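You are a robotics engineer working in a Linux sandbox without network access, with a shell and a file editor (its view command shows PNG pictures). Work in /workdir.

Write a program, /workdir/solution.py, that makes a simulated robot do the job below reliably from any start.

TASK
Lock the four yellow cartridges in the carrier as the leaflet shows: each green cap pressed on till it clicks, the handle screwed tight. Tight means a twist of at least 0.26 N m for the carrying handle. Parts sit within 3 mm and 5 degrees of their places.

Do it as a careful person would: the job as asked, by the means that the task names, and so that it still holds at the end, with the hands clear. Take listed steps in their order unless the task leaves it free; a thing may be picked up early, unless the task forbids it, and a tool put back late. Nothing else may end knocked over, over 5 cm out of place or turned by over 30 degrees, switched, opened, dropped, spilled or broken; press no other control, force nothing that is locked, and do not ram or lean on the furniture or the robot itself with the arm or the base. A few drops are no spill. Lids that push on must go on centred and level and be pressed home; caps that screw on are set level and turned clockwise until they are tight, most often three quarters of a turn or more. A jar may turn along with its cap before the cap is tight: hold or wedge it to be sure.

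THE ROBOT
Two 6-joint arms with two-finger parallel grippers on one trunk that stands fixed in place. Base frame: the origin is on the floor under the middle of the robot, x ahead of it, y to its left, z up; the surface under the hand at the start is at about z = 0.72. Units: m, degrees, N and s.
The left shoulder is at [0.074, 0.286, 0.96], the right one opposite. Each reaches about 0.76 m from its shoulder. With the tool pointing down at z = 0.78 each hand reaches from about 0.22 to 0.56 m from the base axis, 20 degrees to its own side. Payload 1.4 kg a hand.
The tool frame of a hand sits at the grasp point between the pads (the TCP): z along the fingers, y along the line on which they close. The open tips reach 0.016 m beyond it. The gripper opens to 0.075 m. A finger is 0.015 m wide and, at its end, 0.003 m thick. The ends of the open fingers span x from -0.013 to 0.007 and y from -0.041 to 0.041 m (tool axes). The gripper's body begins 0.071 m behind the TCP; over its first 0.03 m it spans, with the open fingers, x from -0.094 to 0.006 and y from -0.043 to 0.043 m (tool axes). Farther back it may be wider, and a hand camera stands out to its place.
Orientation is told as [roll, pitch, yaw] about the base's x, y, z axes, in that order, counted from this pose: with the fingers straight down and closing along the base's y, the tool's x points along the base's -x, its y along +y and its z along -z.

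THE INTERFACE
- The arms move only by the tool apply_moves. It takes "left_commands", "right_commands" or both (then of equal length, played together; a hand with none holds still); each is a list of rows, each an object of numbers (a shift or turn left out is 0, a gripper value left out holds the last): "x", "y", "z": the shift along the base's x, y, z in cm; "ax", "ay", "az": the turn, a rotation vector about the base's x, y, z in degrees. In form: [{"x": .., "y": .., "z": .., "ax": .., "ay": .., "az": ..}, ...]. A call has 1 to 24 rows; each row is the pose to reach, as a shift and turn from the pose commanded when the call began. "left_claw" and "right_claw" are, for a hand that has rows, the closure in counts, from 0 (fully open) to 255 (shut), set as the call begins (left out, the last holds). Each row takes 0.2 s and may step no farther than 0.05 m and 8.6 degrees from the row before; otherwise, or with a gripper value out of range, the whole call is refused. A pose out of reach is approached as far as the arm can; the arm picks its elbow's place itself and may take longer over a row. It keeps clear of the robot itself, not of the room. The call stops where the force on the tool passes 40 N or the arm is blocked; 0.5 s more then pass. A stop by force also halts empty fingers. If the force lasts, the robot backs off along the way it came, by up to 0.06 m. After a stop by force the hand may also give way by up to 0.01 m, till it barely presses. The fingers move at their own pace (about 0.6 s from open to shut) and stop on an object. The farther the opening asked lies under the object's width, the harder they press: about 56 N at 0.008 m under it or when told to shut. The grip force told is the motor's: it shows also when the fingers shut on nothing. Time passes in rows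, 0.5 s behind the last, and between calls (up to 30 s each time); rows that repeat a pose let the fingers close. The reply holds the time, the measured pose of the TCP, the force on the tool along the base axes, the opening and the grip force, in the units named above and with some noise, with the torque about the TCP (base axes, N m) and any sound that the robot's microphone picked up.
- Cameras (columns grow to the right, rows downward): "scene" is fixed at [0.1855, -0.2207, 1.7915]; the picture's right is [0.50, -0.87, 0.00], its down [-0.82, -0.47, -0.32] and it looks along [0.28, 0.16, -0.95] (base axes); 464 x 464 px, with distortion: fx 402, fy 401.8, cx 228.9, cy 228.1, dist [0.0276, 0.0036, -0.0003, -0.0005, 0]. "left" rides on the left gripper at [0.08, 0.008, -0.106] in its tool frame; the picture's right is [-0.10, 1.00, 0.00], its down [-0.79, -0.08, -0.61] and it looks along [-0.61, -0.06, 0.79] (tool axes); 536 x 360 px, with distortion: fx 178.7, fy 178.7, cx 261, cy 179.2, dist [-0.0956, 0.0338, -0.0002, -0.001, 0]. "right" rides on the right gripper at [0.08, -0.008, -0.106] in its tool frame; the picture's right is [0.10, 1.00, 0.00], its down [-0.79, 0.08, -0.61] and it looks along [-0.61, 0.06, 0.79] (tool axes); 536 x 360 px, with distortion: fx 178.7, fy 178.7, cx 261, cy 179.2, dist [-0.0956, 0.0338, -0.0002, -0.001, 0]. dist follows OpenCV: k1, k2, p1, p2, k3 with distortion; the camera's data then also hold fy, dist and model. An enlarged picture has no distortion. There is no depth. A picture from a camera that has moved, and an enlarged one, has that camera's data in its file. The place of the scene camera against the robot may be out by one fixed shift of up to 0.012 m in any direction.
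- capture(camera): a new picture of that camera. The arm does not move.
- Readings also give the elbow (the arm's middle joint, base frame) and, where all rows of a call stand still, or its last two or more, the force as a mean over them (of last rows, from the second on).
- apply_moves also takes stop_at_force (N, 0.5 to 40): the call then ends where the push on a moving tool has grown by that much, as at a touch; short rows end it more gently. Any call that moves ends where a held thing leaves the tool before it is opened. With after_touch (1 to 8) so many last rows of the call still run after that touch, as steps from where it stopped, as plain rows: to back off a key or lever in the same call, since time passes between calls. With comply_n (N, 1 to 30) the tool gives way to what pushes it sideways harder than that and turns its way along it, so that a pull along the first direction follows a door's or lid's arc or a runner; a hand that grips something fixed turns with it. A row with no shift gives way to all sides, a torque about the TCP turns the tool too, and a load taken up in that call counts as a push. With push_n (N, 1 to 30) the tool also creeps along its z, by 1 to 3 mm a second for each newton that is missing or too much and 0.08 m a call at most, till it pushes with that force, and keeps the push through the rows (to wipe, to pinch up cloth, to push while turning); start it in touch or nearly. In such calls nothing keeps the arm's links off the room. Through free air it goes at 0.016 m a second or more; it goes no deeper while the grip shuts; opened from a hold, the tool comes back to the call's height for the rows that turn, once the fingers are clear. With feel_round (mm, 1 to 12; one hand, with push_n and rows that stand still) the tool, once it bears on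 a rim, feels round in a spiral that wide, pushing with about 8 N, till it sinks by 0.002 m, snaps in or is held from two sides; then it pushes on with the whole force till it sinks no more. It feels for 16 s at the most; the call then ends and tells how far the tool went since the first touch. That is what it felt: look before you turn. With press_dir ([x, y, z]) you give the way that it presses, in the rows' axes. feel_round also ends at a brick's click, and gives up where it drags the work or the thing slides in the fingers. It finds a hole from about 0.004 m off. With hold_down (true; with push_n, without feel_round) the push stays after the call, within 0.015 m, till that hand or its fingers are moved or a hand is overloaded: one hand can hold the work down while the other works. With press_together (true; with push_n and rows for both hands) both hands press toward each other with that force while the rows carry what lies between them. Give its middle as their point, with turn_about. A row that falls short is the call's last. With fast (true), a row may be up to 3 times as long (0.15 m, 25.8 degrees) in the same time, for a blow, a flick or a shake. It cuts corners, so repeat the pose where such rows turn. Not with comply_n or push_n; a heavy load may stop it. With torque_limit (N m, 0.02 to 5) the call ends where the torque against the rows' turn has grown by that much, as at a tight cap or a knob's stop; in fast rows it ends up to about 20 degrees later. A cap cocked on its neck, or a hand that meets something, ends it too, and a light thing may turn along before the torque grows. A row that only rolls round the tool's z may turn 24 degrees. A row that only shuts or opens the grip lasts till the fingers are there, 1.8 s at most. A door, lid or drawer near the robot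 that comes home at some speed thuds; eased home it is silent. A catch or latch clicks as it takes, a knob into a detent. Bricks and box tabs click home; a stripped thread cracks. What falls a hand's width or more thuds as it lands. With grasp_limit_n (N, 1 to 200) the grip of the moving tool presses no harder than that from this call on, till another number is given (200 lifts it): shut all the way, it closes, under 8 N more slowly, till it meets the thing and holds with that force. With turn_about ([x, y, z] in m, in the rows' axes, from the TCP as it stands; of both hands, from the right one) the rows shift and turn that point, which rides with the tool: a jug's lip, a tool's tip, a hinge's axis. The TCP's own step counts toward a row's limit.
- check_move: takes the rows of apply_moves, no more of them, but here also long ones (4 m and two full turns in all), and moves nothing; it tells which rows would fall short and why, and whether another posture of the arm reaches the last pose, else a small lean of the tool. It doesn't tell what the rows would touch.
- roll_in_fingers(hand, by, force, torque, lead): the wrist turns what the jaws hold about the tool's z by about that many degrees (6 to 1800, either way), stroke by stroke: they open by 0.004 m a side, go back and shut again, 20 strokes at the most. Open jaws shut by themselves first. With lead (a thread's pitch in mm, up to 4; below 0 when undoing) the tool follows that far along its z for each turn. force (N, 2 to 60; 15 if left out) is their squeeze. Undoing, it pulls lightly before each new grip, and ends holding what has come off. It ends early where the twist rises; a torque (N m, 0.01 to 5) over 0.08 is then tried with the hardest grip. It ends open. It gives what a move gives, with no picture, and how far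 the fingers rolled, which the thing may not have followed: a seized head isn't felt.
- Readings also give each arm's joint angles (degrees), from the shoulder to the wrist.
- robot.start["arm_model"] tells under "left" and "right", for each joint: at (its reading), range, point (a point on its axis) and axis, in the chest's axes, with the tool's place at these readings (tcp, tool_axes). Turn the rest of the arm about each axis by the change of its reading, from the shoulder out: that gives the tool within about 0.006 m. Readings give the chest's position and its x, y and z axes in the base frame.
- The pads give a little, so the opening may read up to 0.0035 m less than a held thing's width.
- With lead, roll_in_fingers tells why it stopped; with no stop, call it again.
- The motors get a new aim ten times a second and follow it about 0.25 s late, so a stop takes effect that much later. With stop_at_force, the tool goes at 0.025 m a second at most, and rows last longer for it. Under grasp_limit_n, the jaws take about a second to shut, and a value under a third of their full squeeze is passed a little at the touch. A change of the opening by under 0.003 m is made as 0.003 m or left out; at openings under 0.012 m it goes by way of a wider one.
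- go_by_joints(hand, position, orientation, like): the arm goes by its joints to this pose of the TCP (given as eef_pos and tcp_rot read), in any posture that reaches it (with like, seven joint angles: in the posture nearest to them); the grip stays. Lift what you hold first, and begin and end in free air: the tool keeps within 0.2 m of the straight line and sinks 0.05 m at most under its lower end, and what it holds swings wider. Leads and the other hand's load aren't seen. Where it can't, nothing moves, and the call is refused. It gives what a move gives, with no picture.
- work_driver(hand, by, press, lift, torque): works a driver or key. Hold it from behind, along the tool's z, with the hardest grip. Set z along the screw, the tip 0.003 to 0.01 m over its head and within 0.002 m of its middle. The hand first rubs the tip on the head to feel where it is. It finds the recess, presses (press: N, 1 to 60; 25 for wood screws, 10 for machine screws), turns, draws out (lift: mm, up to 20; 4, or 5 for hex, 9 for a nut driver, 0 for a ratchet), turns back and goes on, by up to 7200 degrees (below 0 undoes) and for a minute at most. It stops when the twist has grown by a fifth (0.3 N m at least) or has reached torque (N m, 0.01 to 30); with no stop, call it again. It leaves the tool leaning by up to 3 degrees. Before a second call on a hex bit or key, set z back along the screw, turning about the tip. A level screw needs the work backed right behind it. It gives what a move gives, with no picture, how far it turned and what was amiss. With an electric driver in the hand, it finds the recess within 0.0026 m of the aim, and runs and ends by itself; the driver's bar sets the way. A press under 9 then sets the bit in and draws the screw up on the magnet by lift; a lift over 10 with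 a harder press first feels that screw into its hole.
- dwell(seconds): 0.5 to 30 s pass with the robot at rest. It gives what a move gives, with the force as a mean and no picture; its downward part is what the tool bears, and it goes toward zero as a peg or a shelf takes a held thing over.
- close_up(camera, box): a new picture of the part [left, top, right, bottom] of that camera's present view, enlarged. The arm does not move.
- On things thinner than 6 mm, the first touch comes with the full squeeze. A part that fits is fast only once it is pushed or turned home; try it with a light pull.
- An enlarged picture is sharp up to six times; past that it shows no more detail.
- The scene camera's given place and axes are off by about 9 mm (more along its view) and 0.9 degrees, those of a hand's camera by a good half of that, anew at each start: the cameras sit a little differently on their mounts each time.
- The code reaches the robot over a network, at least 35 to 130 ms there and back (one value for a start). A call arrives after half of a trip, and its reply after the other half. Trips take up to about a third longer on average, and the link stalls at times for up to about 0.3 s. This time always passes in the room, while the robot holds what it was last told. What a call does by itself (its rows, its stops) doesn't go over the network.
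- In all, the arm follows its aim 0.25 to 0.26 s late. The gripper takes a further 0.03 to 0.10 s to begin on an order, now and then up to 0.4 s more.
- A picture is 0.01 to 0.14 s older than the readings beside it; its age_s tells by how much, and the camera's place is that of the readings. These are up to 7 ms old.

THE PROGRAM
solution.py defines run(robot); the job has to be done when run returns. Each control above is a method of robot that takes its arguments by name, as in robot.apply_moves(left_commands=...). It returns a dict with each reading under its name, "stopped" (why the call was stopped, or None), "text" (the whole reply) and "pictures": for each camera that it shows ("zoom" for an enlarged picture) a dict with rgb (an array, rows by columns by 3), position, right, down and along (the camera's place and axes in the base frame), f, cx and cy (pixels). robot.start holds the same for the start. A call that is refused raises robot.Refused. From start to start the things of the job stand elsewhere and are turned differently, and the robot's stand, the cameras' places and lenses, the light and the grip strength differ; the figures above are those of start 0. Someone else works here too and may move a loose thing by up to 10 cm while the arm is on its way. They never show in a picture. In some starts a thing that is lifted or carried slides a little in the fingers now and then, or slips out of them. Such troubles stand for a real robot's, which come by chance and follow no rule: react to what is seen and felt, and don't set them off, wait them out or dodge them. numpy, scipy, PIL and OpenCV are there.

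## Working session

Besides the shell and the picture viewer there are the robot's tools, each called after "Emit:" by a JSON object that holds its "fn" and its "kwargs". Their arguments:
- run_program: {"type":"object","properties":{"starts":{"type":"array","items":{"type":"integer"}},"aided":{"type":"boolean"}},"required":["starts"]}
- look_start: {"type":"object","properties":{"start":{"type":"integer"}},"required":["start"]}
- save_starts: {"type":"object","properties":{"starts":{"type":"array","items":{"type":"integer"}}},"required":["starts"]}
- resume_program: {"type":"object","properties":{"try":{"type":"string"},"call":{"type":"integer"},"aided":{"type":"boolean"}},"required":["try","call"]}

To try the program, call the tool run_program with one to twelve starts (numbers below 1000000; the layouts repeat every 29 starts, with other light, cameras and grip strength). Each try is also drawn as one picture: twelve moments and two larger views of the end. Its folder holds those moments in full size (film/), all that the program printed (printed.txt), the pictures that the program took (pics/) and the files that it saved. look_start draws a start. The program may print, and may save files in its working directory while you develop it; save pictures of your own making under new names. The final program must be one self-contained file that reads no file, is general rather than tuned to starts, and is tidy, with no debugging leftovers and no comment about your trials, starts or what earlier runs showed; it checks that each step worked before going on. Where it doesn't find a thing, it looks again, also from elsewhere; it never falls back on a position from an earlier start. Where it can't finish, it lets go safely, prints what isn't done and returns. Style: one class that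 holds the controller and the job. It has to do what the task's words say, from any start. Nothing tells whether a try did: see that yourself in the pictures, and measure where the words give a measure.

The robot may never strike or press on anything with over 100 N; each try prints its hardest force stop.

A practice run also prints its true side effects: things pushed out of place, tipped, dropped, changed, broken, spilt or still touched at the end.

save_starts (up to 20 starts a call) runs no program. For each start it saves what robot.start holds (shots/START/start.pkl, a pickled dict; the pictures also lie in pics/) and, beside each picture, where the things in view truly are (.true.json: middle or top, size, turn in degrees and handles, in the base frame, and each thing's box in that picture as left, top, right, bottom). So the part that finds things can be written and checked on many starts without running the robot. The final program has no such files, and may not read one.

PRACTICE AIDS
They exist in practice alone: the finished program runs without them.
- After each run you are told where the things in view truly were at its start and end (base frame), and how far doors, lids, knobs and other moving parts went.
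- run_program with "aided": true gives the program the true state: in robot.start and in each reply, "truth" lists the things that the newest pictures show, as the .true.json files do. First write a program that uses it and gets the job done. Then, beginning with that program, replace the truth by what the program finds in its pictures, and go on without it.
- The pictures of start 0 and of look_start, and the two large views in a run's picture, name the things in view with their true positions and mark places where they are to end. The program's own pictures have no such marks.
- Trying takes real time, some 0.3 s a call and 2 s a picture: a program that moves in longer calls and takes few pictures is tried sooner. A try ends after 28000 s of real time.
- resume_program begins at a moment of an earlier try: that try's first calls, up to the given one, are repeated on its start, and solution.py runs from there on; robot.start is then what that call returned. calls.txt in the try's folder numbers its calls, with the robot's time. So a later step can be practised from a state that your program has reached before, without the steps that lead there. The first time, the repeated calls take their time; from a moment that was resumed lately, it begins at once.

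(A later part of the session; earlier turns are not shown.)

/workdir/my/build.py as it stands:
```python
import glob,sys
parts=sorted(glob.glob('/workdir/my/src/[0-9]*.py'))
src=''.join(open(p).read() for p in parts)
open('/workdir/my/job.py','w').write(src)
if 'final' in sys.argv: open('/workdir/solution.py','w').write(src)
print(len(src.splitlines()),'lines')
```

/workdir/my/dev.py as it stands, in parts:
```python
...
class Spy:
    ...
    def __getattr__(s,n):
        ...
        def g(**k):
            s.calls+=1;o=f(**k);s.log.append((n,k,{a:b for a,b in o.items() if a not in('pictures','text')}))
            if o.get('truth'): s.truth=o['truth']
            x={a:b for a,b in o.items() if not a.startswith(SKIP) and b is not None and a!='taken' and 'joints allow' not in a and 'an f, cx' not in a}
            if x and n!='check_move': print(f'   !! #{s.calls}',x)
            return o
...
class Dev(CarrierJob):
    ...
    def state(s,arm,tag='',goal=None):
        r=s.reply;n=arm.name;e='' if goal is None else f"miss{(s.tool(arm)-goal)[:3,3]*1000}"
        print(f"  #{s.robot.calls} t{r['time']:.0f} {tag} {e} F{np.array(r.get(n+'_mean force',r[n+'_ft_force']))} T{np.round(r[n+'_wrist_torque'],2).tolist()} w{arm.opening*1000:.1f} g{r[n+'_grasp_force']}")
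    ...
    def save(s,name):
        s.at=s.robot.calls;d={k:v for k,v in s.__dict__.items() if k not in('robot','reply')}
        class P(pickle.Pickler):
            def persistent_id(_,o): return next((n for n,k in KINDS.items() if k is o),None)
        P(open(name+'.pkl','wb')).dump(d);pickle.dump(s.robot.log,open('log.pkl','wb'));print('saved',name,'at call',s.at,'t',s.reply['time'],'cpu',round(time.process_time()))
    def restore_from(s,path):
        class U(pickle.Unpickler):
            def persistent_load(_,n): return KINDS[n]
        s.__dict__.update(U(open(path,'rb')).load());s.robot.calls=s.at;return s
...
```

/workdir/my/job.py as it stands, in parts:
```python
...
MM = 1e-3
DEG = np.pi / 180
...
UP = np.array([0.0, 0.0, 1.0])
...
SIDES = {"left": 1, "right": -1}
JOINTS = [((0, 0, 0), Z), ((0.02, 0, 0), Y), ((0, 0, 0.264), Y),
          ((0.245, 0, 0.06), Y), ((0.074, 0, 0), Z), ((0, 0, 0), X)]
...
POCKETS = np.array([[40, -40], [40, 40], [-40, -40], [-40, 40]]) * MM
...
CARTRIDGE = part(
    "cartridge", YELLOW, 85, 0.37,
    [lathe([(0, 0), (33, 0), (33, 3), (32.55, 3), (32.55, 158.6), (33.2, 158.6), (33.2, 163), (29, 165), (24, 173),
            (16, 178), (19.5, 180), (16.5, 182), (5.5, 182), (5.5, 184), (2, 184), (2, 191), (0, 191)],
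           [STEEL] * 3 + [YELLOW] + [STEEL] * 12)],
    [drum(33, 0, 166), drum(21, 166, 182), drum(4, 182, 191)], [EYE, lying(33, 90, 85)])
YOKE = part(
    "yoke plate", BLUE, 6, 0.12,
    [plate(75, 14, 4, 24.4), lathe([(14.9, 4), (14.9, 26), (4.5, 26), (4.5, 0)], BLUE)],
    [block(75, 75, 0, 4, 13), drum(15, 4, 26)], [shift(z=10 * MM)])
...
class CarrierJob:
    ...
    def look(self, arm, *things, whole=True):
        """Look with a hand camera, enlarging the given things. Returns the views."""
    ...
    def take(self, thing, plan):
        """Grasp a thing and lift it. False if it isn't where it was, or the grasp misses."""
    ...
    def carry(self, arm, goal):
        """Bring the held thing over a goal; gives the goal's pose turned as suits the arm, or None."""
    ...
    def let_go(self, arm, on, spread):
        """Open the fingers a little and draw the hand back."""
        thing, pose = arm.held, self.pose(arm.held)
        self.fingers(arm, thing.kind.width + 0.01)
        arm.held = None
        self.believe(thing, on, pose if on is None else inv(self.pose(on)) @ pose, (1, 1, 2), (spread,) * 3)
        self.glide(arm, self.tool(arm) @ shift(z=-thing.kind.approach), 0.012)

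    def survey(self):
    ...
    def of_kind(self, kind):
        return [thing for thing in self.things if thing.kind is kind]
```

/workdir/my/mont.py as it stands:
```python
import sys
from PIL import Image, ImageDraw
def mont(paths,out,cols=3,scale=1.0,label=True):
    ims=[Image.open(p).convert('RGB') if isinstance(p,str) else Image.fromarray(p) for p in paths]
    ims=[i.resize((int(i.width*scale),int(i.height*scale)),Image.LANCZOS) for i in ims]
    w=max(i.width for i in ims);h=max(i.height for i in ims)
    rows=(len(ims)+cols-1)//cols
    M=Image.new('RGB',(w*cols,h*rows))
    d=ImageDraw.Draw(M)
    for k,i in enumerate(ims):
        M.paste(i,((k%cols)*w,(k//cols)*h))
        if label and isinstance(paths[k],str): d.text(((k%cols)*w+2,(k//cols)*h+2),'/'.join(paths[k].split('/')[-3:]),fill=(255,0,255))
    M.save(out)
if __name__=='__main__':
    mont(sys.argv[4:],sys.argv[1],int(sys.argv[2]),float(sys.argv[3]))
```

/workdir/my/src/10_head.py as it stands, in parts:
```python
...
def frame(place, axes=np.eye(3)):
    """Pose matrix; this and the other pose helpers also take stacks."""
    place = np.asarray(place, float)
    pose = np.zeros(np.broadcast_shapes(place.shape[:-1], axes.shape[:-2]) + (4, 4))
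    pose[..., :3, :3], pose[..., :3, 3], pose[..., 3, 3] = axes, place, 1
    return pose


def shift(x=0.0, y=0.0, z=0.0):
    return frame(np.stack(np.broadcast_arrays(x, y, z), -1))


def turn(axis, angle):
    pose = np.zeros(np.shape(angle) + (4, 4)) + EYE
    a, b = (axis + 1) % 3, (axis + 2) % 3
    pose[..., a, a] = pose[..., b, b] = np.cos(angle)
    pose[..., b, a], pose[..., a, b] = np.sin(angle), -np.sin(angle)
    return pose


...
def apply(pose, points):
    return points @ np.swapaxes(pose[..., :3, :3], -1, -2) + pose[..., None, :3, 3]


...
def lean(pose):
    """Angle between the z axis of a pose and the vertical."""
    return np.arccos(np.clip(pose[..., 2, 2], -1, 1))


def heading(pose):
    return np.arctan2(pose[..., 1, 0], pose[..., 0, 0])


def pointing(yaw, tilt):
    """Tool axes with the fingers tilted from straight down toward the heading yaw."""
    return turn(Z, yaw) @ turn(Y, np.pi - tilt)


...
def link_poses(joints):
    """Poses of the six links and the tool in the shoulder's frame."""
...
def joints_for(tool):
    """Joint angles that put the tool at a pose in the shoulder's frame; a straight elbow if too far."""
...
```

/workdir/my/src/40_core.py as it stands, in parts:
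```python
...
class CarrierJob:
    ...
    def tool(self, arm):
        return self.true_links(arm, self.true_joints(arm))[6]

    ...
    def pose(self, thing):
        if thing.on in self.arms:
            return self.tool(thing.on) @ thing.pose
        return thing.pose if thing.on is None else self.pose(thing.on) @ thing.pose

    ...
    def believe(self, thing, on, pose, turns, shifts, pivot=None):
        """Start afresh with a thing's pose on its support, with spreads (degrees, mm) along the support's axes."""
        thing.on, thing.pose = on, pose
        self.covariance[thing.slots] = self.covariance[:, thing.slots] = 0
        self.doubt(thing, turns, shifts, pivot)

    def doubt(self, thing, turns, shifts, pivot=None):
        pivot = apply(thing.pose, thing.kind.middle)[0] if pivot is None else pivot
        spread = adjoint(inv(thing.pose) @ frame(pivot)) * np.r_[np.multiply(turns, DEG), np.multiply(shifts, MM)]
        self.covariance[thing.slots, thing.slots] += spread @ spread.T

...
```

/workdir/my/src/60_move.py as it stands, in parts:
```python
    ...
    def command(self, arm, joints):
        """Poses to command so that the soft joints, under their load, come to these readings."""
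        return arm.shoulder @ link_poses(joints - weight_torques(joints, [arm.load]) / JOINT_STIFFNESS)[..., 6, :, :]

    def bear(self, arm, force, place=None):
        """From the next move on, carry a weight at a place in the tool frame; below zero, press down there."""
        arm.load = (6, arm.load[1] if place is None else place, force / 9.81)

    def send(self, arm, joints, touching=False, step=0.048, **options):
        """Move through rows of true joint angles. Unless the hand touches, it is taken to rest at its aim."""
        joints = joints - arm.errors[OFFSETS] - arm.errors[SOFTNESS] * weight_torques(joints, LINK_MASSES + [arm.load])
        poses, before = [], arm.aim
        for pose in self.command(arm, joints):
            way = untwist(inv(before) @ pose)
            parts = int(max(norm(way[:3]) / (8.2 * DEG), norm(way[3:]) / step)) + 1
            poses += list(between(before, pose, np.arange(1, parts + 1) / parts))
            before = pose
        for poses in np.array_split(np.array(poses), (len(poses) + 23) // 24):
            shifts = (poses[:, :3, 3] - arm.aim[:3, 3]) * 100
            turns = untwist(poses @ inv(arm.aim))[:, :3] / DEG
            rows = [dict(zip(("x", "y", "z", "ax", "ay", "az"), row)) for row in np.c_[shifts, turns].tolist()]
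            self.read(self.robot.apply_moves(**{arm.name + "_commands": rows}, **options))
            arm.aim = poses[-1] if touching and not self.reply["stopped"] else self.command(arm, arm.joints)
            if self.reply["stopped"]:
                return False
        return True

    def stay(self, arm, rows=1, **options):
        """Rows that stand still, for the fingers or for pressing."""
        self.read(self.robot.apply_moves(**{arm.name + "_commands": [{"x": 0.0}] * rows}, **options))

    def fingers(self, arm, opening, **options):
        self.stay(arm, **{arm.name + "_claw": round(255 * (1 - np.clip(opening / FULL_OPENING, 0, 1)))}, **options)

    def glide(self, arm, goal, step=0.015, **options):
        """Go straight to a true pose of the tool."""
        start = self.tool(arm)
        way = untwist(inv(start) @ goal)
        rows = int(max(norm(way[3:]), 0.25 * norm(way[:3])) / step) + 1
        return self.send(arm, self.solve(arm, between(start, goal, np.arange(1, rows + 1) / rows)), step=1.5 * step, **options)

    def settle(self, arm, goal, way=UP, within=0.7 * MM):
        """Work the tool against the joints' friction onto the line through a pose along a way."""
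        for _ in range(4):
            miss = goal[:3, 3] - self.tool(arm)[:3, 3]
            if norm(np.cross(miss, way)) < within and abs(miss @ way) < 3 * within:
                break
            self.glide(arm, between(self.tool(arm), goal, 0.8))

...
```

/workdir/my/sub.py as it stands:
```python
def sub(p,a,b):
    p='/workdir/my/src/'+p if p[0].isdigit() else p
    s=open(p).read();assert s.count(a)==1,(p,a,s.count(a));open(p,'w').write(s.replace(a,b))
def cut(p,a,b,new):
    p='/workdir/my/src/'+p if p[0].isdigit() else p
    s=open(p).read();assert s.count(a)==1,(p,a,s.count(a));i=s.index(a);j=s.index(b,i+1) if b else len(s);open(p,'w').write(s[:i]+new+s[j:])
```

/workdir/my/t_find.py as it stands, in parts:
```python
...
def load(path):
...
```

View /workdir/my/a.png

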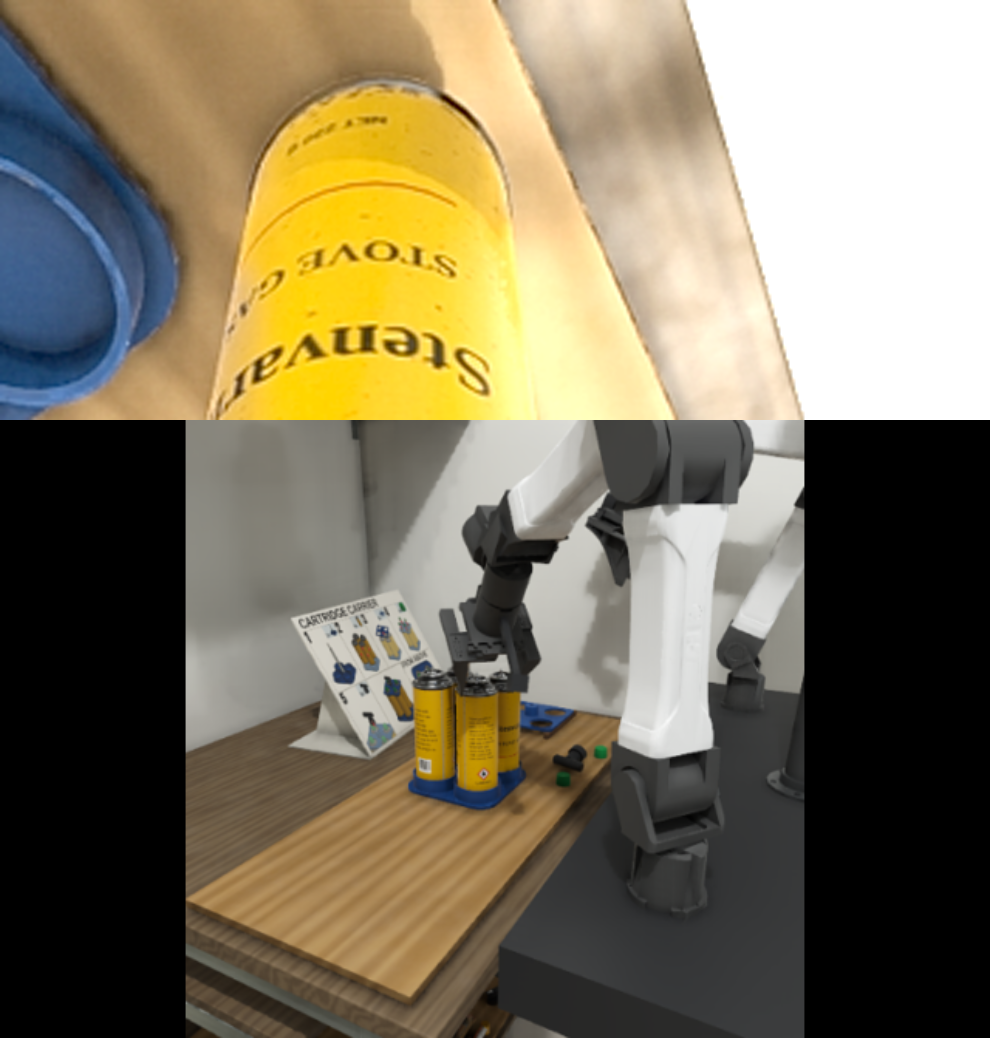

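```bash
cd /workdir/my && cat > t_stiff.py <<'E'
from dev import *
logs=[pickle.load(open(p,'rb')) for p in sys.argv[1:]]
log=[]
log=logs[0][:26]+logs[1] if len(logs)>1 else logs[0]
print(len(log), log[0][2].keys())
def rd(o,n): return frame(o[n+'_eef_pos'],Rotation.from_euler('xyz',o[n+'_tcp_rot'],degrees=True).as_matrix())@pointing(0,0)
def jac(q):
    L=link_poses(q);ax=np.array([L[i,:3,a] for i,(_,a) in enumerate(JOINTS)])
    return np.c_[np.cross(ax,L[6,:3,3]-L[:6,:3,3]),ax]
np.set_printoptions(precision=2)
for n,side in SIDES.items():
    sh=shift(0.0601,0.3*side,0.9601);cmd=None;D=[];T=[]
    for name,k,o in log:
        if name!='apply_moves': continue
        rows=k.get(n+'_commands')
        if cmd is None:
            cmd=rd(o,n)
            if rows: continue
        if rows:
            r=rows[-1];g=lambda *a:np.array([r.get(x,0) for x in a])
            cmd=frame(cmd[:3,3]+g('x','y','z')/100,Rotation.from_rotvec(g('ax','ay','az')*DEG).as_matrix()@cmd[:3,:3])
            q=joints_for(inv(sh)@rd(o,n));qc=joints_for(inv(sh)@cmd)
            W=np.r_[o[n+'_ft_force'],o[n+'_wrist_torque']]
            D.append(q-qc);T.append(jac(q)@W)
    D=np.array(D);T=np.array(T);print(n,len(D))
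    for j in range(6):
        A=np.c_[D[:,j],np.ones(len(D))];c=np.linalg.lstsq(A,T[:,j],rcond=None)[0]
        print(j,'k,b',c,'res',np.std(A@c-T[:,j]).round(3),'sd',T[:,j].std().round(3),'dq sd deg',(D[:,j].std()/DEG).round(2))
E
python3 t_stiff.py ../runs/010_start7/log.pkl ../runs/011_start7/log.pkl
```

```text
Traceback (most recent call last):
  File "/workdir/my/t_stiff.py", line 2, in <module>
    logs=[pickle.load(open(p,'rb')) for p in sys.argv[1:]]
                      ~~~~^^^^^^^^
FileNotFoundError: [Errno 2] No such file or directory: '../runs/010_start7/log.pkl'
```

```bash
cd /workdir/my && python3 t_stiff.py ../runs/011_start7/log.pkl; head -40 ../runs/011_start7/calls.txt | cut -c1-200
```

```text
155 dict_keys(['stopped', 'time', 'left_eef_pos', 'left_tcp_rot', 'left_ft_force', 'left_wrist_torque', 'left_width', 'left_grasp_force', 'left_joint angles', 'left_elbow', 'right_eef_pos', 'right_tcp_rot', 'right_ft_force', 'right_wrist_torque', 'right_width', 'right_grasp_force', 'right_joint angles', 'right_elbow', "right joints allow a turn about the tool's z of", 'chest position', 'chest axes', 'truth'])
left 68
0 k,b [ 4.06 -0.05] res 0.59 sd 0.59 dq sd deg 0.31
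1 k,b [69.39  1.01] res 0.704 sd 1.381 dq sd deg 0.98
2 k,b [61.69 -0.73] res 1.078 sd 1.382 dq sd deg 0.8
3 k,b [9.12 0.04] res 0.617 sd 0.649 dq sd deg 1.27
4 k,b [ 6.22 -0.09] res 0.208 sd 0.235 dq sd deg 1.0
5 k,b [ 5.71 -0.05] res 0.1 sd 0.113 dq sd deg 0.54
right 22
0 k,b [27.33 -0.12] res 0.414 sd 0.423 dq sd deg 0.18
1 k,b [77.2  -0.08] res 1.264 sd 2.262 dq sd deg 1.39
2 k,b [84.32  0.56] res 1.906 sd 2.279 dq sd deg 0.85
3 k,b [-41.85   0.91] res 1.284 sd 1.434 dq sd deg 0.87
4 k,b [-5.37 -0.05] res 0.127 sd 0.131 dq sd deg 0.33
5 k,b [ 4.21 -0.02] res 0.225 sd 0.225 dq sd deg 0.17
1 0.1 s capture
2 1.3 s apply_moves
3 1.4 s capture
4 2.7 s apply_moves
5 4.7 s apply_moves
6 7.9 s apply_moves
7 8.0 s capture
8 11.4 s apply_moves
9 11.5 s capture
10 14.2 s apply_moves
11 14.3 s capture
12 18.3 s apply_moves
13 18.4 s capture
14 22.6 s apply_moves
15 22.7 s capture
16 26.2 s apply_moves
17 29.0 s apply_moves
18 29.2 s capture
19 32.6 s apply_moves
20 32.7 s capture
21 35.5 s apply_moves
22 35.6 s capture
23 39.2 s apply_moves
24 39.4 s capture
25 43.6 s apply_moves
26 43.8 s capture
27 48.9 s apply_moves
28 49.0 s capture
29 49.2 s close_up
30 51.0 s apply_moves
31 51.9 s apply_moves
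32 52.0 s capture
33 52.2 s close_up
34 53.6 s apply_moves
35 55.1 s apply_moves
36 56.9 s apply_moves
37 58.1 s apply_moves
38 58.3 s capture
39 58.5 s close_up
40 63.3 s apply_moves
```

```bash
cd /workdir && cat > solution.py <<'E'
import sys; sys.path.insert(0,'/workdir/my')
from dev import *
def run(robot):
    J=Dev(robot);J.restore_from('/workdir/runs/010_start7/survey.pkl');J.robot.calls=26;J.loud=False
    for a in J.arms: a.load=(6,UP,0);a.view.load=a.load
    for k,p in enumerate(POCKETS):
        seat=shift(*p,7.4*MM);J.loud=False
        goal=Record(pose=J.pose(J.carrier)@seat,hover=0.04,period=1,cost=0);t0=time.process_time()
        plans=[(J.plan(t,J.pose(t),[goal]),t) for t in J.of_kind(CARTRIDGE) if not t.done]
        plan,t=min([x for x in plans if x[0]],key=lambda x:x[0].cost);a=plan.arm
        print(a.name,'h',plan.grasp[2,3],'tilt',180-lean(plan.grasp)/DEG)
        if not J.take(t,plan): print('take failed');return
        J.look(a,t)
        R=J.carry(a,goal);J.loud=True
        if R is None: print('no carry');J.save('fail');return
        J.look(a,t);J.save(f'over{k}')
        G=lambda h:shift(z=h*MM)@J.pose(J.carrier)@seat@R@inv(t.pose)
        J.glide(a,G(26),0.006);J.settle(a,G(26));J.state(a,'h26',G(0));J.look(a,t)
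        for i in range(2):
            J.stay(a,2,push_n=8,feel_round=4,press_dir=[0,0,-1]);J.state(a,'feel',G(0))
            if k==0 and i==0: print(J.reply['text'])
            J.stay(a,3);J.state(a,'rest',G(0));J.look(a,t)
            if (J.tool(a)-G(0))[2,3]<3*MM: break
        J.fingers(a,0.075);J.state(a,'open',G(0));J.bear(a,0);a.aim=a.reading
        J.let_go(a,J.carrier,1);t.done=True;J.look(a,t)
    J.save('cans')
E
```

```text
(no output)
```

Emit:
{"fn": "resume_program", "kwargs": {"try": "010_start7", "call": 26, "aided": true}}

```text
start 7: the program crashed; ended at 44 s after 0 calls; force stops 0; side effects: none; picture: runs/012_start7/film.png
truly, at the start (base frame, m): yellow gas cartridge middle [0.514, 0.243, 0.83], turned 177.0 degrees; yellow gas cartridge middle [0.341, 0.273, 0.83], turned 8.0 degrees; yellow gas cartridge middle [0.469, 0.35, 0.83], turned -122.0 degrees; yellow gas cartridge middle [0.313, 0.054, 0.83], turned -16.0 degrees; yoke plate middle [0.485, -0.365, 0.76], turned -90.0 degrees; carrying handle middle [0.322, -0.185, 0.748], turned 170.0 degrees; green stem cap middle [0.309, -0.104, 0.744], turned 107.0 degrees; green stem cap middle [0.289, -0.25, 0.744], turned -54.0 degrees; green stem cap middle [0.509, -0.228, 0.744], turned 155.0 degrees; green stem cap middle [0.568, -0.182, 0.744], turned 51.0 degrees; carrier base middle [0.455, -0.03, 0.843], turned -90.0 degrees; cartridge board middle [0.435, -0.03, 0.733], turned -90.0 degrees
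truly, at the end (base frame, m): yellow gas cartridge middle [0.514, 0.243, 0.83], turned 177.0 degrees; yellow gas cartridge middle [0.341, 0.273, 0.83], turned 8.0 degrees; yellow gas cartridge middle [0.469, 0.35, 0.83], turned -122.0 degrees; yellow gas cartridge middle [0.313, 0.054, 0.83], turned -16.0 degrees; yoke plate middle [0.485, -0.365, 0.76], turned -90.0 degrees; carrying handle middle [0.322, -0.185, 0.748], turned 170.0 degrees; green stem cap middle [0.309, -0.104, 0.744], turned 107.0 degrees; green stem cap middle [0.289, -0.25, 0.744], turned -54.0 degrees; green stem cap middle [0.509, -0.228, 0.744], turned 155.0 degrees; green stem cap middle [0.568, -0.182, 0.744], turned 51.0 degrees; carrier base middle [0.455, -0.03, 0.843], turned -90.0 degrees; cartridge board middle [0.435, -0.03, 0.733], turned -90.0 degrees
Traceback (most recent call last):
  File "solution.py", line 4, in run
    J=Dev(robot);J.restore_from('/workdir/runs/010_start7/survey.pkl');J.robot.calls=26;J.loud=False
                 ~~~~~~~~~~~~~~^^^^^^^^^^^^^^^^^^^^^^^^^^^^^^^^^^^^^^^
  File "/workdir/my/dev.py", line 57, in restore_from
    s.__dict__.update(U(open(path,'rb')).load());s.robot.calls=s.at;return s
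                                                               ^^^^
AttributeError: 'Dev' object has no attribute 'at'
```

```bash
cd /workdir && sed -i "s/J=Dev(robot);J.restore_from/J=Dev(robot);J.at=26;J.restore_from/" solution.py
```

```text
(no output)
```

Emit:
{"fn": "resume_program", "kwargs": {"try": "010_start7", "call": 26, "aided": true}}

```text
start 7: the program ran to its end; ended at 241 s after 123 calls; force stops 0; side effects: none; picture: runs/013_start7/film.png
truly, at the start (base frame, m): yellow gas cartridge middle [0.514, 0.243, 0.83], turned 177.0 degrees; yellow gas cartridge middle [0.341, 0.273, 0.83], turned 8.0 degrees; yellow gas cartridge middle [0.469, 0.35, 0.83], turned -122.0 degrees; yellow gas cartridge middle [0.313, 0.054, 0.83], turned -16.0 degrees; yoke plate middle [0.485, -0.365, 0.76], turned -90.0 degrees; carrying handle middle [0.322, -0.185, 0.748], turned 170.0 degrees; green stem cap middle [0.309, -0.104, 0.744], turned 107.0 degrees; green stem cap middle [0.289, -0.25, 0.744], turned -54.0 degrees; green stem cap middle [0.509, -0.228, 0.744], turned 155.0 degrees; green stem cap middle [0.568, -0.182, 0.744], turned 51.0 degrees; carrier base middle [0.455, -0.03, 0.843], turned -90.0 degrees; cartridge board middle [0.435, -0.03, 0.733], turned -90.0 degrees
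truly, at the end (base frame, m): yellow gas cartridge middle [0.495, 0.01, 0.838], turned 50.0 degrees; yellow gas cartridge middle [0.415, 0.009, 0.838], turned -3.0 degrees; yellow gas cartridge middle [0.415, -0.071, 0.838], turned -113.0 degrees; yellow gas cartridge middle [0.496, -0.07, 0.838], turned -90.0 degrees; yoke plate middle [0.485, -0.365, 0.76], turned -90.0 degrees; carrying handle middle [0.322, -0.185, 0.748], turned 170.0 degrees; green stem cap middle [0.309, -0.104, 0.744], turned 107.0 degrees; green stem cap middle [0.289, -0.25, 0.744], turned -54.0 degrees; green stem cap middle [0.509, -0.228, 0.744], turned 155.0 degrees; green stem cap middle [0.568, -0.182, 0.744], turned 51.0 degrees; carrier base middle [0.455, -0.03, 0.843], turned -90.0 degrees; cartridge board middle [0.435, -0.03, 0.733], turned -90.0 degrees
n row 2 (left hand)': 'it sank and bears again, or is held from two sides; the commanded pose is now the measured one'}
  #82 t137 feel miss[-0.3  1.1 -0.7] F[-3.5  2.1  6.4] T[0.02, 0.15, -0.11] w65.9 g55.3
  #83 t138 rest miss[-0.3  1.1 -0.9] F[ 0.9 -0.3  0.7] T[-0.01, 0.13, 0.02] w65.9 g54.8
  #84 look cartridge m0.04 err[ 0.3 -1.  -1.3] true[39.  41.   8.5] tilt 7.6/1 yaw 50.0 BAD yoke plate 0.00
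  #85 t140 open miss[-0.3  0.5 -0.4] F[ 2.5  0.1 -0.3] T[-0.04, 0.07, -0.02] w74.9 g0.1
  #89 look cartridge m0.50 err[-0.8 -1.7  1.4] true[40.  41.   8.5] tilt 7.5/0 yaw 50.0
left h 0.138 tilt 40.0
  #104 look cartridge m0.83 err[0.3 1.7 0.8] true[-41.  -41.   51.5] tilt 0.2/0 yaw -112.0
saved over2 at call 104 t 162.8 cpu 10
  #109 t168 h26 miss[-0.9 -0.5 25.1] F[-1.8  3.6 -3.3] T[-0.07, 0.03, -0.09] w66.2 g55.0
  #111 look cartridge m0.77 err[-0.8 -0.   0.8] true[-40.  -40.   31.5] tilt 0.5/1 yaw -112.0
   !! #112 {'the left tool went since the first touch': [0.001, 0.0007, 0.0005]}
  #112 t188 feel miss[ 1.4  1.2 -0.8] F[-1.5  0.   6.5] T[0.35, -0.03, 0.04] w65.9 g54.6
  #113 t190 rest miss[ 1.3  0.9 -0.7] F[-3.6  4.7  7.3] T[0.35, -0.03, 0.04] w65.9 g54.3
  #115 look cartridge m0.21 err[5.1 0.6 1. ] true[-38.  -40.    8.5] tilt 7.1/1 yaw -113.0 BAD cartridge 0.42
  #116 t191 open miss[ -3.9  -2.3 -15.4] F[-0.7  0.7  4. ] T[0.2, -0.06, -0.03] w74.9 g0.1
  #120 look cartridge m0.54 err[  0.1   0.1 -14.5] true[-40.  -41.    7.5] tilt 2.3/0 yaw -113.0 BAD cartridge 0.44
left h 0.148 tilt 40.0
  #137 look cartridge m0.66 err[-0.4  0.6  1.4] true[-42.   37.   50.5] tilt 0.5/0 yaw -3.0 BAD cartridge 0.31
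saved over3 at call 137 t 212.5 cpu 14
  #138 t215 h26 miss[ 0.1  0.1 26.5] F[ 0.1  0.4 -0.7] T[0.07, 0.06, 0.02] w65.9 g55.9
  #140 look cartridge m0.69 err[-0.6  1.4  1.4] true[-40.   38.   32.5] tilt 0.1/0 yaw -2.0 BAD cartridge 0.36
   !! #141 {'the left tool went since the first touch': [0.0011, -0.0001, -0.0004]}
  #141 t234 feel miss[ 0.3  0.8 -0.7] F[-1.3  1.1  6.7] T[0.1, 0.19, -0.02] w65.9 g55.1
  #142 t236 rest miss[ 0.3  0.8 -0.8] F[-1.2  1.2  8.8] T[0.06, 0.12, -0.07] w65.9 g54.7
  #144 look cartridge m0.07 err[ 7.5 -5.2  1. ] true[-39.   38.    8.5] tilt 11.7/1 yaw -3.0 BAD cartridge 0.33
  #145 t238 open miss[-13.   10.7 -25.3] F[-0.2  0.2  3.7] T[-0.12, -0.06, -0.04] w74.9 g0.0
  #149 look cartridge m0.26 err[ -8.2   7.7 -24.6] true[-40.   39.    7.5] tilt 6.5/0 yaw -3.0 BAD cartridge 0.40 BAD cartridge 0.22
saved cans at call 149 t 240.6 cpu 16
```

```bash
cd /workdir/runs/013_start7 && head -30 printed.txt | cut -c1-900; python3 -c "
import cv2,numpy as np
ims=[cv2.imread(f'o{n:03d}.jpg') for n in (139,143,144,148)]
ims=[cv2.resize(i,(536,360)) for i in ims]
cv2.imwrite('/workdir/my/a.png',np.vstack([np.hstack(ims[i:i+2]) for i in range(0,4,2)]))
"
```

```text
right h 0.138 tilt 20.0
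  #41 look cartridge m0.67 err[ 0.9 -0.6 -0.2] true[ 39.  -41.   51.5] tilt 0.4/1 yaw -91.0
saved over0 at call 41 t 62.7 cpu 3
  #46 t68 h26 miss[-0.5 -0.4 23.3] F[ 1.9  1.  -3.2] T[0.03, -0.04, 0.01] w66.2 g54.8
  #48 look cartridge m0.77 err[ 0.8 -0.3  0.8] true[ 38.  -40.   29.5] tilt 0.4/0 yaw -91.0
   !! #49 {'the right tool went since the first touch': [0.0009, -0.0003, 0.0]}
  #49 t87 feel miss[-0.9  0.7 -1.1] F[ 0.3 -0.4  7. ] T[-0.47, 0.5, 0.05] w66.2 g55.3
time: 87.2
left_eef_pos: [0.2862, 0.3001, 1.067]
left_tcp_rot: [-0.2, -24.8, 1.0]
left_ft_force: [0.4, 0.0, 1.0]
left_mean force: [0.53, -0.25, 0.28]
left_wrist_torque: [-0.04, 0.02, 0.0]
left_width: 0.0749
left_grasp_force: 0.0
left_joint angles: [0.0, -19.6, 0.0, 101.3, 73.5, 90.3, 0.9]
left_elbow: [-0.0089, 0.2999, 1.2091]
right_eef_pos: [0.4947, -0.0641, 0.885]
right_tcp_rot: [4.8, -24.2, -28.8]
right_ft_force: [1.8, 1.4, 9.4]
right_mean force: [0.3, -0.38, 7.0]
right_wrist_torque: [-0.47, 0.5, 0.05]
right_width: 0.0662
right_grasp_force: 55.3
right_joint angles: [30.4, 41.8, 0.0, 69.2, 51.8, 107.9, 55.5]
right_elbow: [0.2289, -0.2011, 1.1571]
right joints allow a turn about the tool's z of: [60.0, -180.0]
the right tool went since the first touch: [0.0009, -0.0003, 0.0]
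chest position: [-0.0003, 0.0001, 0.96]
chest axes: [[1.0, 0.0, 0.0001], [0.0, 1.0, 0.0], [-0.0001, 0.0, 1.0]]
```

View /workdir/my/a.png

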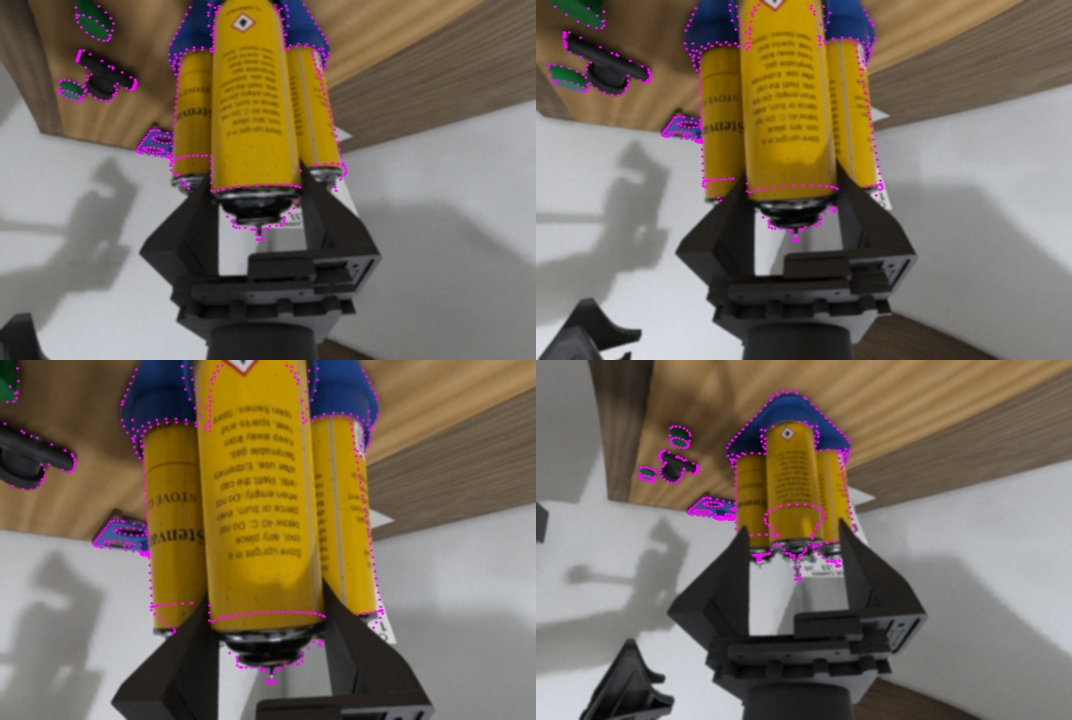

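```bash
cd /workdir/runs/013_start7 && sed -n 31,50p printed.txt | cut -c1-400; grep -n "row 2" printed.txt | cut -c1-400
```

```text
  #50 t88 rest miss[-0.9  0.6 -1.2] F[1.7 1.2 9.8] T[-0.5, 0.51, 0.01] w66.2 g54.6
  #52 look cartridge m0.24 err[ 3.7 -1.4  0. ] true[ 40.  -40.    8.5] tilt 4.5/0 yaw -90.0
  #53 t90 open miss[ -4.6   3.2 -18.1] F[0.3 0.4 4. ] T[-0.17, 0.14, 0.01] w74.9 g0.2
  #57 look cartridge m0.46 err[ -2.9   2.3 -17.2] true[ 40.  -40.    7.5] tilt 2.1/0 yaw -90.0
left h 0.1 tilt 70.0
  #75 look cartridge m0.57 err[-0.3 -0.6 -0.8] true[40.  45.  49.5] tilt 0.3/1 yaw 52.0 BAD yoke plate 0.00
saved over1 at call 75 t 118.4 cpu 7
  #80 t123 h26 miss[-0.8 -0.3 24.4] F[ 1.4 -1.3 -4.1] T[-0.01, 0.03, 0.0] w65.9 g55.3
  #81 look cartridge m0.56 err[-0.1 -0.5 -0.1] true[39.  40.  31.5] tilt 0.4/1 yaw 52.0 BAD yoke plate 0.00
   !! #82 {'stopped': 'stopped in row 2 (left hand): it sank and bears again, or is held from two sides; the commanded pose is now the measured one', 'the left tool went since the first touch': [-0.0014, 0.0009, -0.0123], 'stopped in row 2 (left hand)': 'it sank and bears again, or is held from two sides; the commanded pose is now the measured one'}
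  #82 t137 feel miss[-0.3  1.1 -0.7] F[-3.5  2.1  6.4] T[0.02, 0.15, -0.11] w65.9 g55.3
  #83 t138 rest miss[-0.3  1.1 -0.9] F[ 0.9 -0.3  0.7] T[-0.01, 0.13, 0.02] w65.9 g54.8
  #84 look cartridge m0.04 err[ 0.3 -1.  -1.3] true[39.  41.   8.5] tilt 7.6/1 yaw 50.0 BAD yoke plate 0.00
  #85 t140 open miss[-0.3  0.5 -0.4] F[ 2.5  0.1 -0.3] T[-0.04, 0.07, -0.02] w74.9 g0.1
  #89 look cartridge m0.50 err[-0.8 -1.7  1.4] true[40.  41.   8.5] tilt 7.5/0 yaw 50.0
left h 0.138 tilt 40.0
  #104 look cartridge m0.83 err[0.3 1.7 0.8] true[-41.  -41.   51.5] tilt 0.2/0 yaw -112.0
saved over2 at call 104 t 162.8 cpu 10
  #109 t168 h26 miss[-0.9 -0.5 25.1] F[-1.8  3.6 -3.3] T[-0.07, 0.03, -0.09] w66.2 g55.0
  #111 look cartridge m0.77 err[-0.8 -0.   0.8] true[-40.  -40.   31.5] tilt 0.5/1 yaw -112.0
40:   !! #82 {'stopped': 'stopped in row 2 (left hand): it sank and bears again, or is held from two sides; the commanded pose is now the measured one', 'the left tool went since the first touch': [-0.0014, 0.0009, -0.0123], 'stopped in row 2 (left hand)': 'it sank and bears again, or is held from two sides; the commanded pose is now the measured one'}
```

```bash
cd /workdir/my && python3 - <<'E'
from sub import *
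sub('60_move.py','''            arm.aim = poses[-1] if touching and not self.reply["stopped"] else self.command(arm, arm.joints)
            if self.reply["stopped"]:
                return False
        return True
''','''            arm.aim = poses[-1] if touching else self.command(arm, arm.joints)
            if self.reply["stopped"]:
                arm.aim = arm.reading
                return False
        return True
''')
sub('dev.py',"if x and n!='check_move': print(f'   !! #{s.calls}',x)","x={a:b for a,b in x.items() if not a.startswith('stopped in')}\n            if x and n!='check_move': print(f'   !! #{s.calls}',x)")
E
python3 build.py; cd .. && cat > solution.py <<'E'
import sys; sys.path.insert(0,'/workdir/my')
from dev import *
def run(robot):
    J=Dev(robot);J.restore_from('/workdir/runs/013_start7/cans.pkl');J.loud=True
    for t in J.of_kind(CARTRIDGE):
        p=min(POCKETS,key=lambda p:norm(p-t.pose[:2,3]));J.believe(t,J.carrier,shift(*p,7.4*MM),(0.5,0.5,1),(0.4,0.4,0.2),np.r_[p,0.02])
    t=J.of_kind(YOKE)[0];seat=shift(z=0.180)
    goal=Record(pose=J.pose(J.carrier)@seat,hover=0.048,period=9,cost=0)
    plan=J.plan(t,J.pose(t),[goal]);a=plan.arm
    print(a.name,'h',plan.grasp[2,3],'tilt',180-lean(plan.grasp)/DEG,plan.cost)
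    if not J.take(t,plan): print('take failed');return
    J.look(a,t)
    R=J.carry(a,goal)
    if R is None: print('no carry');J.save('fail');return
    J.look(a,t);J.save('over')
    G=lambda h:shift(z=h*MM)@J.pose(J.carrier)@seat@R@inv(t.pose)
    J.glide(a,G(41),0.004);J.settle(a,G(41));J.state(a,'h41',G(0));J.look(a,t)
    J.settle(a,G(40),within=0.4*MM);J.state(a,'h40',G(0))
    for h in (30,20,10,0):
        J.glide(a,G(h),0.003,touching=True);J.state(a,f'h{h}',G(0));J.look(a,t)
        if (J.tool(a)-G(h))[2,3]>9*MM: break
    J.bear(a,-2);J.glide(a,G(h),0.003,touching=True);J.state(a,'push',G(0));J.look(a,t)
    J.save('down')
E
```

```text
1194 lines
```

Emit:
{"fn": "resume_program", "kwargs": {"try": "013_start7", "call": 149, "aided": true}}

```text
start 7: the program ran to its end; ended at 274 s after 44 calls; force stops 0; side effects: ca yoke is still touched; picture: runs/014_start7/film.png
truly, at the start (base frame, m): yellow gas cartridge middle [0.514, 0.243, 0.83], turned 177.0 degrees; yellow gas cartridge middle [0.341, 0.273, 0.83], turned 8.0 degrees; yellow gas cartridge middle [0.469, 0.35, 0.83], turned -122.0 degrees; yellow gas cartridge middle [0.313, 0.054, 0.83], turned -16.0 degrees; yoke plate middle [0.485, -0.365, 0.76], turned -90.0 degrees; carrying handle middle [0.322, -0.185, 0.748], turned 170.0 degrees; green stem cap middle [0.309, -0.104, 0.744], turned 107.0 degrees; green stem cap middle [0.289, -0.25, 0.744], turned -54.0 degrees; green stem cap middle [0.509, -0.228, 0.744], turned 155.0 degrees; green stem cap middle [0.568, -0.182, 0.744], turned 51.0 degrees; carrier base middle [0.455, -0.03, 0.843], turned -90.0 degrees; cartridge board middle [0.435, -0.03, 0.733], turned -90.0 degrees
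truly, at the end (base frame, m): yellow gas cartridge middle [0.495, 0.01, 0.838], turned 50.0 degrees; yellow gas cartridge middle [0.424, 0.038, 0.847], turned 11.0 degrees; yellow gas cartridge middle [0.415, -0.071, 0.838], turned -114.0 degrees; yellow gas cartridge middle [0.496, -0.07, 0.838], turned -94.0 degrees; yoke plate middle [0.455, -0.03, 0.938], turned -91.0 degrees; carrying handle middle [0.322, -0.185, 0.748], turned 170.0 degrees; green stem cap middle [0.309, -0.104, 0.744], turned 107.0 degrees; green stem cap middle [0.289, -0.25, 0.744], turned -54.0 degrees; green stem cap middle [0.509, -0.228, 0.744], turned 155.0 degrees; green stem cap middle [0.568, -0.182, 0.744], turned 51.0 degrees; carrier base middle [0.455, -0.03, 0.843], turned -90.0 degrees; cartridge board middle [0.435, -0.03, 0.733], turned -90.0 degrees; carrier leaflet middle [0.808, -0.247, 0.853], turned -82.0 degrees
right h 0.0242504622962932 tilt 25.0 1.401341200019446
  #154 look yoke plate m0.98 err[-1.3 -0.4  0.6] true[  30. -335.   12.] tilt 0.3/0 yaw -90.0
  #158 look yoke plate m0.99 err[-0.8  0.3  0.6] true[  30. -335.   12.] tilt 0.2/0 yaw -90.0
  #160 t246 at grasp miss[0.2 0.8 0.2] F[-1.4  0.1  0.8] T[0.01, 0.01, 0.03] w55.1 g0.2
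  #161 t247 shut miss[0.4 0.5 0.3] F[-1.6  0.2  0.5] T[-0.06, -0.02, 0.01] w28.8 g55.1
  #164 look yoke plate m0.99 err[-0.9  0.6  0.3] true[  31. -335.   46.] tilt 0.4/0 yaw -90.0
  #167 look yoke plate m0.61 err[-0.4  0.1 -0.7] true[ -1.  -1. 236.] tilt 0.5/1 yaw -90.0 BAD cartridge 0.00
saved over at call 167 t 252.8 cpu 3
  #172 t258 h41 miss[ 0.1 -0.8 41.8] F[2.1 3.5 0.4] T[-0.05, 0.0, 0.0] w28.8 g55.0
  #174 look yoke plate m0.95 err[-0.4  0.1  0.3] true[  0.   0. 221.] tilt 0.2/0 yaw -90.0 BAD cartridge 0.03
  #178 t262 h40 miss[-0.5  0.1 42. ] F[-2.2 -0.4 -1.5] T[-0.01, -0.02, 0.0] w28.8 g55.1
  #179 t264 h30 miss[-0.1  0.4 30.1] F[5.  4.5 0.4] T[-0.02, 0.09, 0.0] w28.8 g54.9
  #181 look yoke plate m0.97 err[-1.   0.6 -0.3] true[  1.   0. 210.] tilt 0.1/0 yaw -90.0 BAD cartridge 0.02 BAD cartridge 0.42
  #182 t266 h20 miss[-0.   0.7 19.6] F[ 1.2  1.1 -0.4] T[0.02, 0.03, 0.0] w28.8 g55.2
  #184 look yoke plate m0.96 err[-0.9  0.8 -0.6] true[  1.   0. 200.] tilt 0.4/0 yaw -90.0 BAD cartridge 0.08 BAD cartridge 0.43
  #185 t269 h10 miss[ 0.2  0.6 13.4] F[9.8 8.  5.1] T[-0.02, 0.17, -0.07] w28.8 g54.5
  #187 look yoke plate m0.92 err[-0.7  0.9  0.2] true[  1.   0. 193.] tilt 0.1/0 yaw -90.0 BAD cartridge 0.10 BAD cartridge 0.42
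  #188 t271 h0 miss[-0.1  0.8 10.3] F[2.1 1.8 3.7] T[0.23, 0.06, 0.01] w28.8 g55.1
  #190 look yoke plate m0.90 err[-0.6  0.9 -1.6] true[  1.   0. 192.] tilt 0.7/1 yaw -90.0 BAD cartridge 0.12 BAD cartridge 0.39
  #191 t274 push miss[-0.4  1.5  8.4] F[4.  0.5 9.5] T[0.36, 0.27, 0.08] w28.8 g55.4
  #193 look yoke plate m0.71 err[-0.2  1.4 -1.6] true[  0.   0. 190.] tilt 0.9/2 yaw -91.0 BAD carrier 0.25 BAD cartridge 0.01
saved down at call 193 t 273.7 cpu 6
```

```bash
cd /workdir/runs/014_start7 && ls film; python3 -c "
import cv2,numpy as np,glob
ims=[cv2.imread(f'o{n:03d}.jpg') for n in (153,158,173,174,192,193)]
ims=[cv2.resize(i,(536,360)) for i in ims]
f=sorted(glob.glob('film/*'))
ims+=[cv2.resize(cv2.imread(p)[:,100:540],(536,360)) for p in (f[-3],f[-1])]
cv2.imwrite('/workdir/my/a.png',np.vstack([np.hstack(ims[i:i+2]) for i in range(0,8,2)]))
"
```

```text
00_44s.png
01_54s.png
02_68s.png
03_93s.png
04_107s.png
05_122s.png
06_145s.png
07_162s.png
08_194s.png
09_228s.png
10_255s.png
11_274s.png
```

View /workdir/my/a.png

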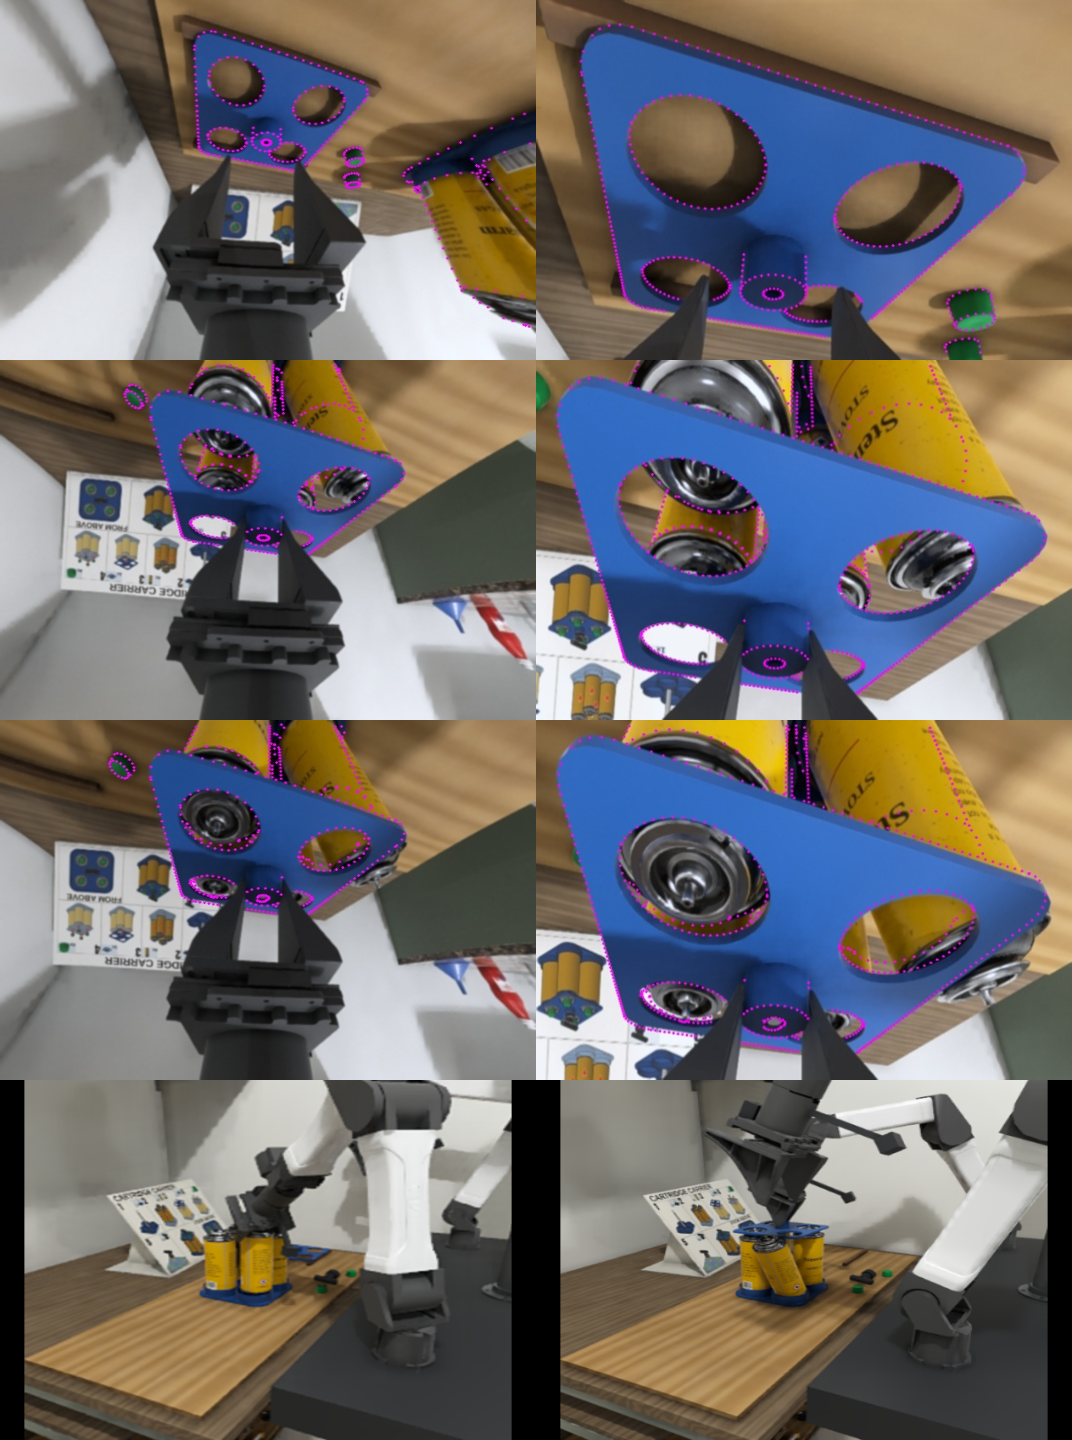

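```bash
cd /workdir && cat > solution.py <<'E'
import sys; sys.path.insert(0,'/workdir/my')
from dev import *
def run(robot):
    J=Dev(robot);J.restore_from('/workdir/runs/013_start7/over3.pkl');J.loud=True
    for t in J.of_kind(CARTRIDGE):
        if t.on in J.arms: continue
        p=min(POCKETS,key=lambda p:norm(p-t.pose[:2,3]));J.believe(t,J.carrier,shift(*p,7.4*MM),(0.5,0.5,1),(0.4,0.4,0.2),np.r_[p,0.02])
    a=[a for a in J.arms if a.held][0];t=a.held
    R=turn(Z,heading(inv(J.pose(J.carrier))@J.pose(t)));seat=shift(*POCKETS[3],7.4*MM)@R
    G=lambda h,o=(0,0):shift(o[0]*MM,o[1]*MM,h*MM)@J.pose(J.carrier)@seat@inv(t.pose)
    def st(tag):
        d=inv(J.pose(J.carrier)@shift(*POCKETS[3],7.4*MM))@J.pose(t);r=J.reply
        print(f"   {tag} t{r['time']:.0f} bottom{d[:3,3]*1000} lean{d[:2,2]/DEG} F{np.array(r[a.name+'_ft_force'])} T{r[a.name+'_wrist_torque']}");return d
    W=9.81*0.4;mid=apply(t.pose,CARTRIDGE.middle)[0]
    for k,o in enumerate([(0,0),(2.5,0),(0,2.5),(-2.5,0),(0,-2.5),(1.2,1.2),(-1.2,-1.2),(-1.2,1.2)]):
        print('offset',o);o=np.array(o,float)
        J.bear(a,W,mid);J.glide(a,G(32),0.005);J.doubt(t,(1,1,1),(1,1,1),np.zeros(3));J.look(a,t)
        h=22
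        for peck in range(4):
            J.bear(a,W,mid);J.glide(a,G(h+5,o),0.005);J.settle(a,G(h+3,o));d=st('over');h=d[2,3]*1000
            while h>3:
                goal=max(h-10,-3)
                J.glide(a,G(goal,o),0.003,touching=True);d=st('down')
                if d[2,3]*1000>h-2.5: break
                h=d[2,3]*1000
            h=d[2,3]*1000
            J.bear(a,-2,apply(t.pose,np.zeros(3))[0]);J.glide(a,G(h,o),0.003,touching=True);d=st('push');h=d[2,3]*1000
            if h<3: break
            o=o+1.3*d[:2,2]/norm(d[:2,2])
            J.bear(a,W,mid);J.glide(a,G(h+2,o),0.005)
        J.look(a,t)
E
```

```text
(no output)
```

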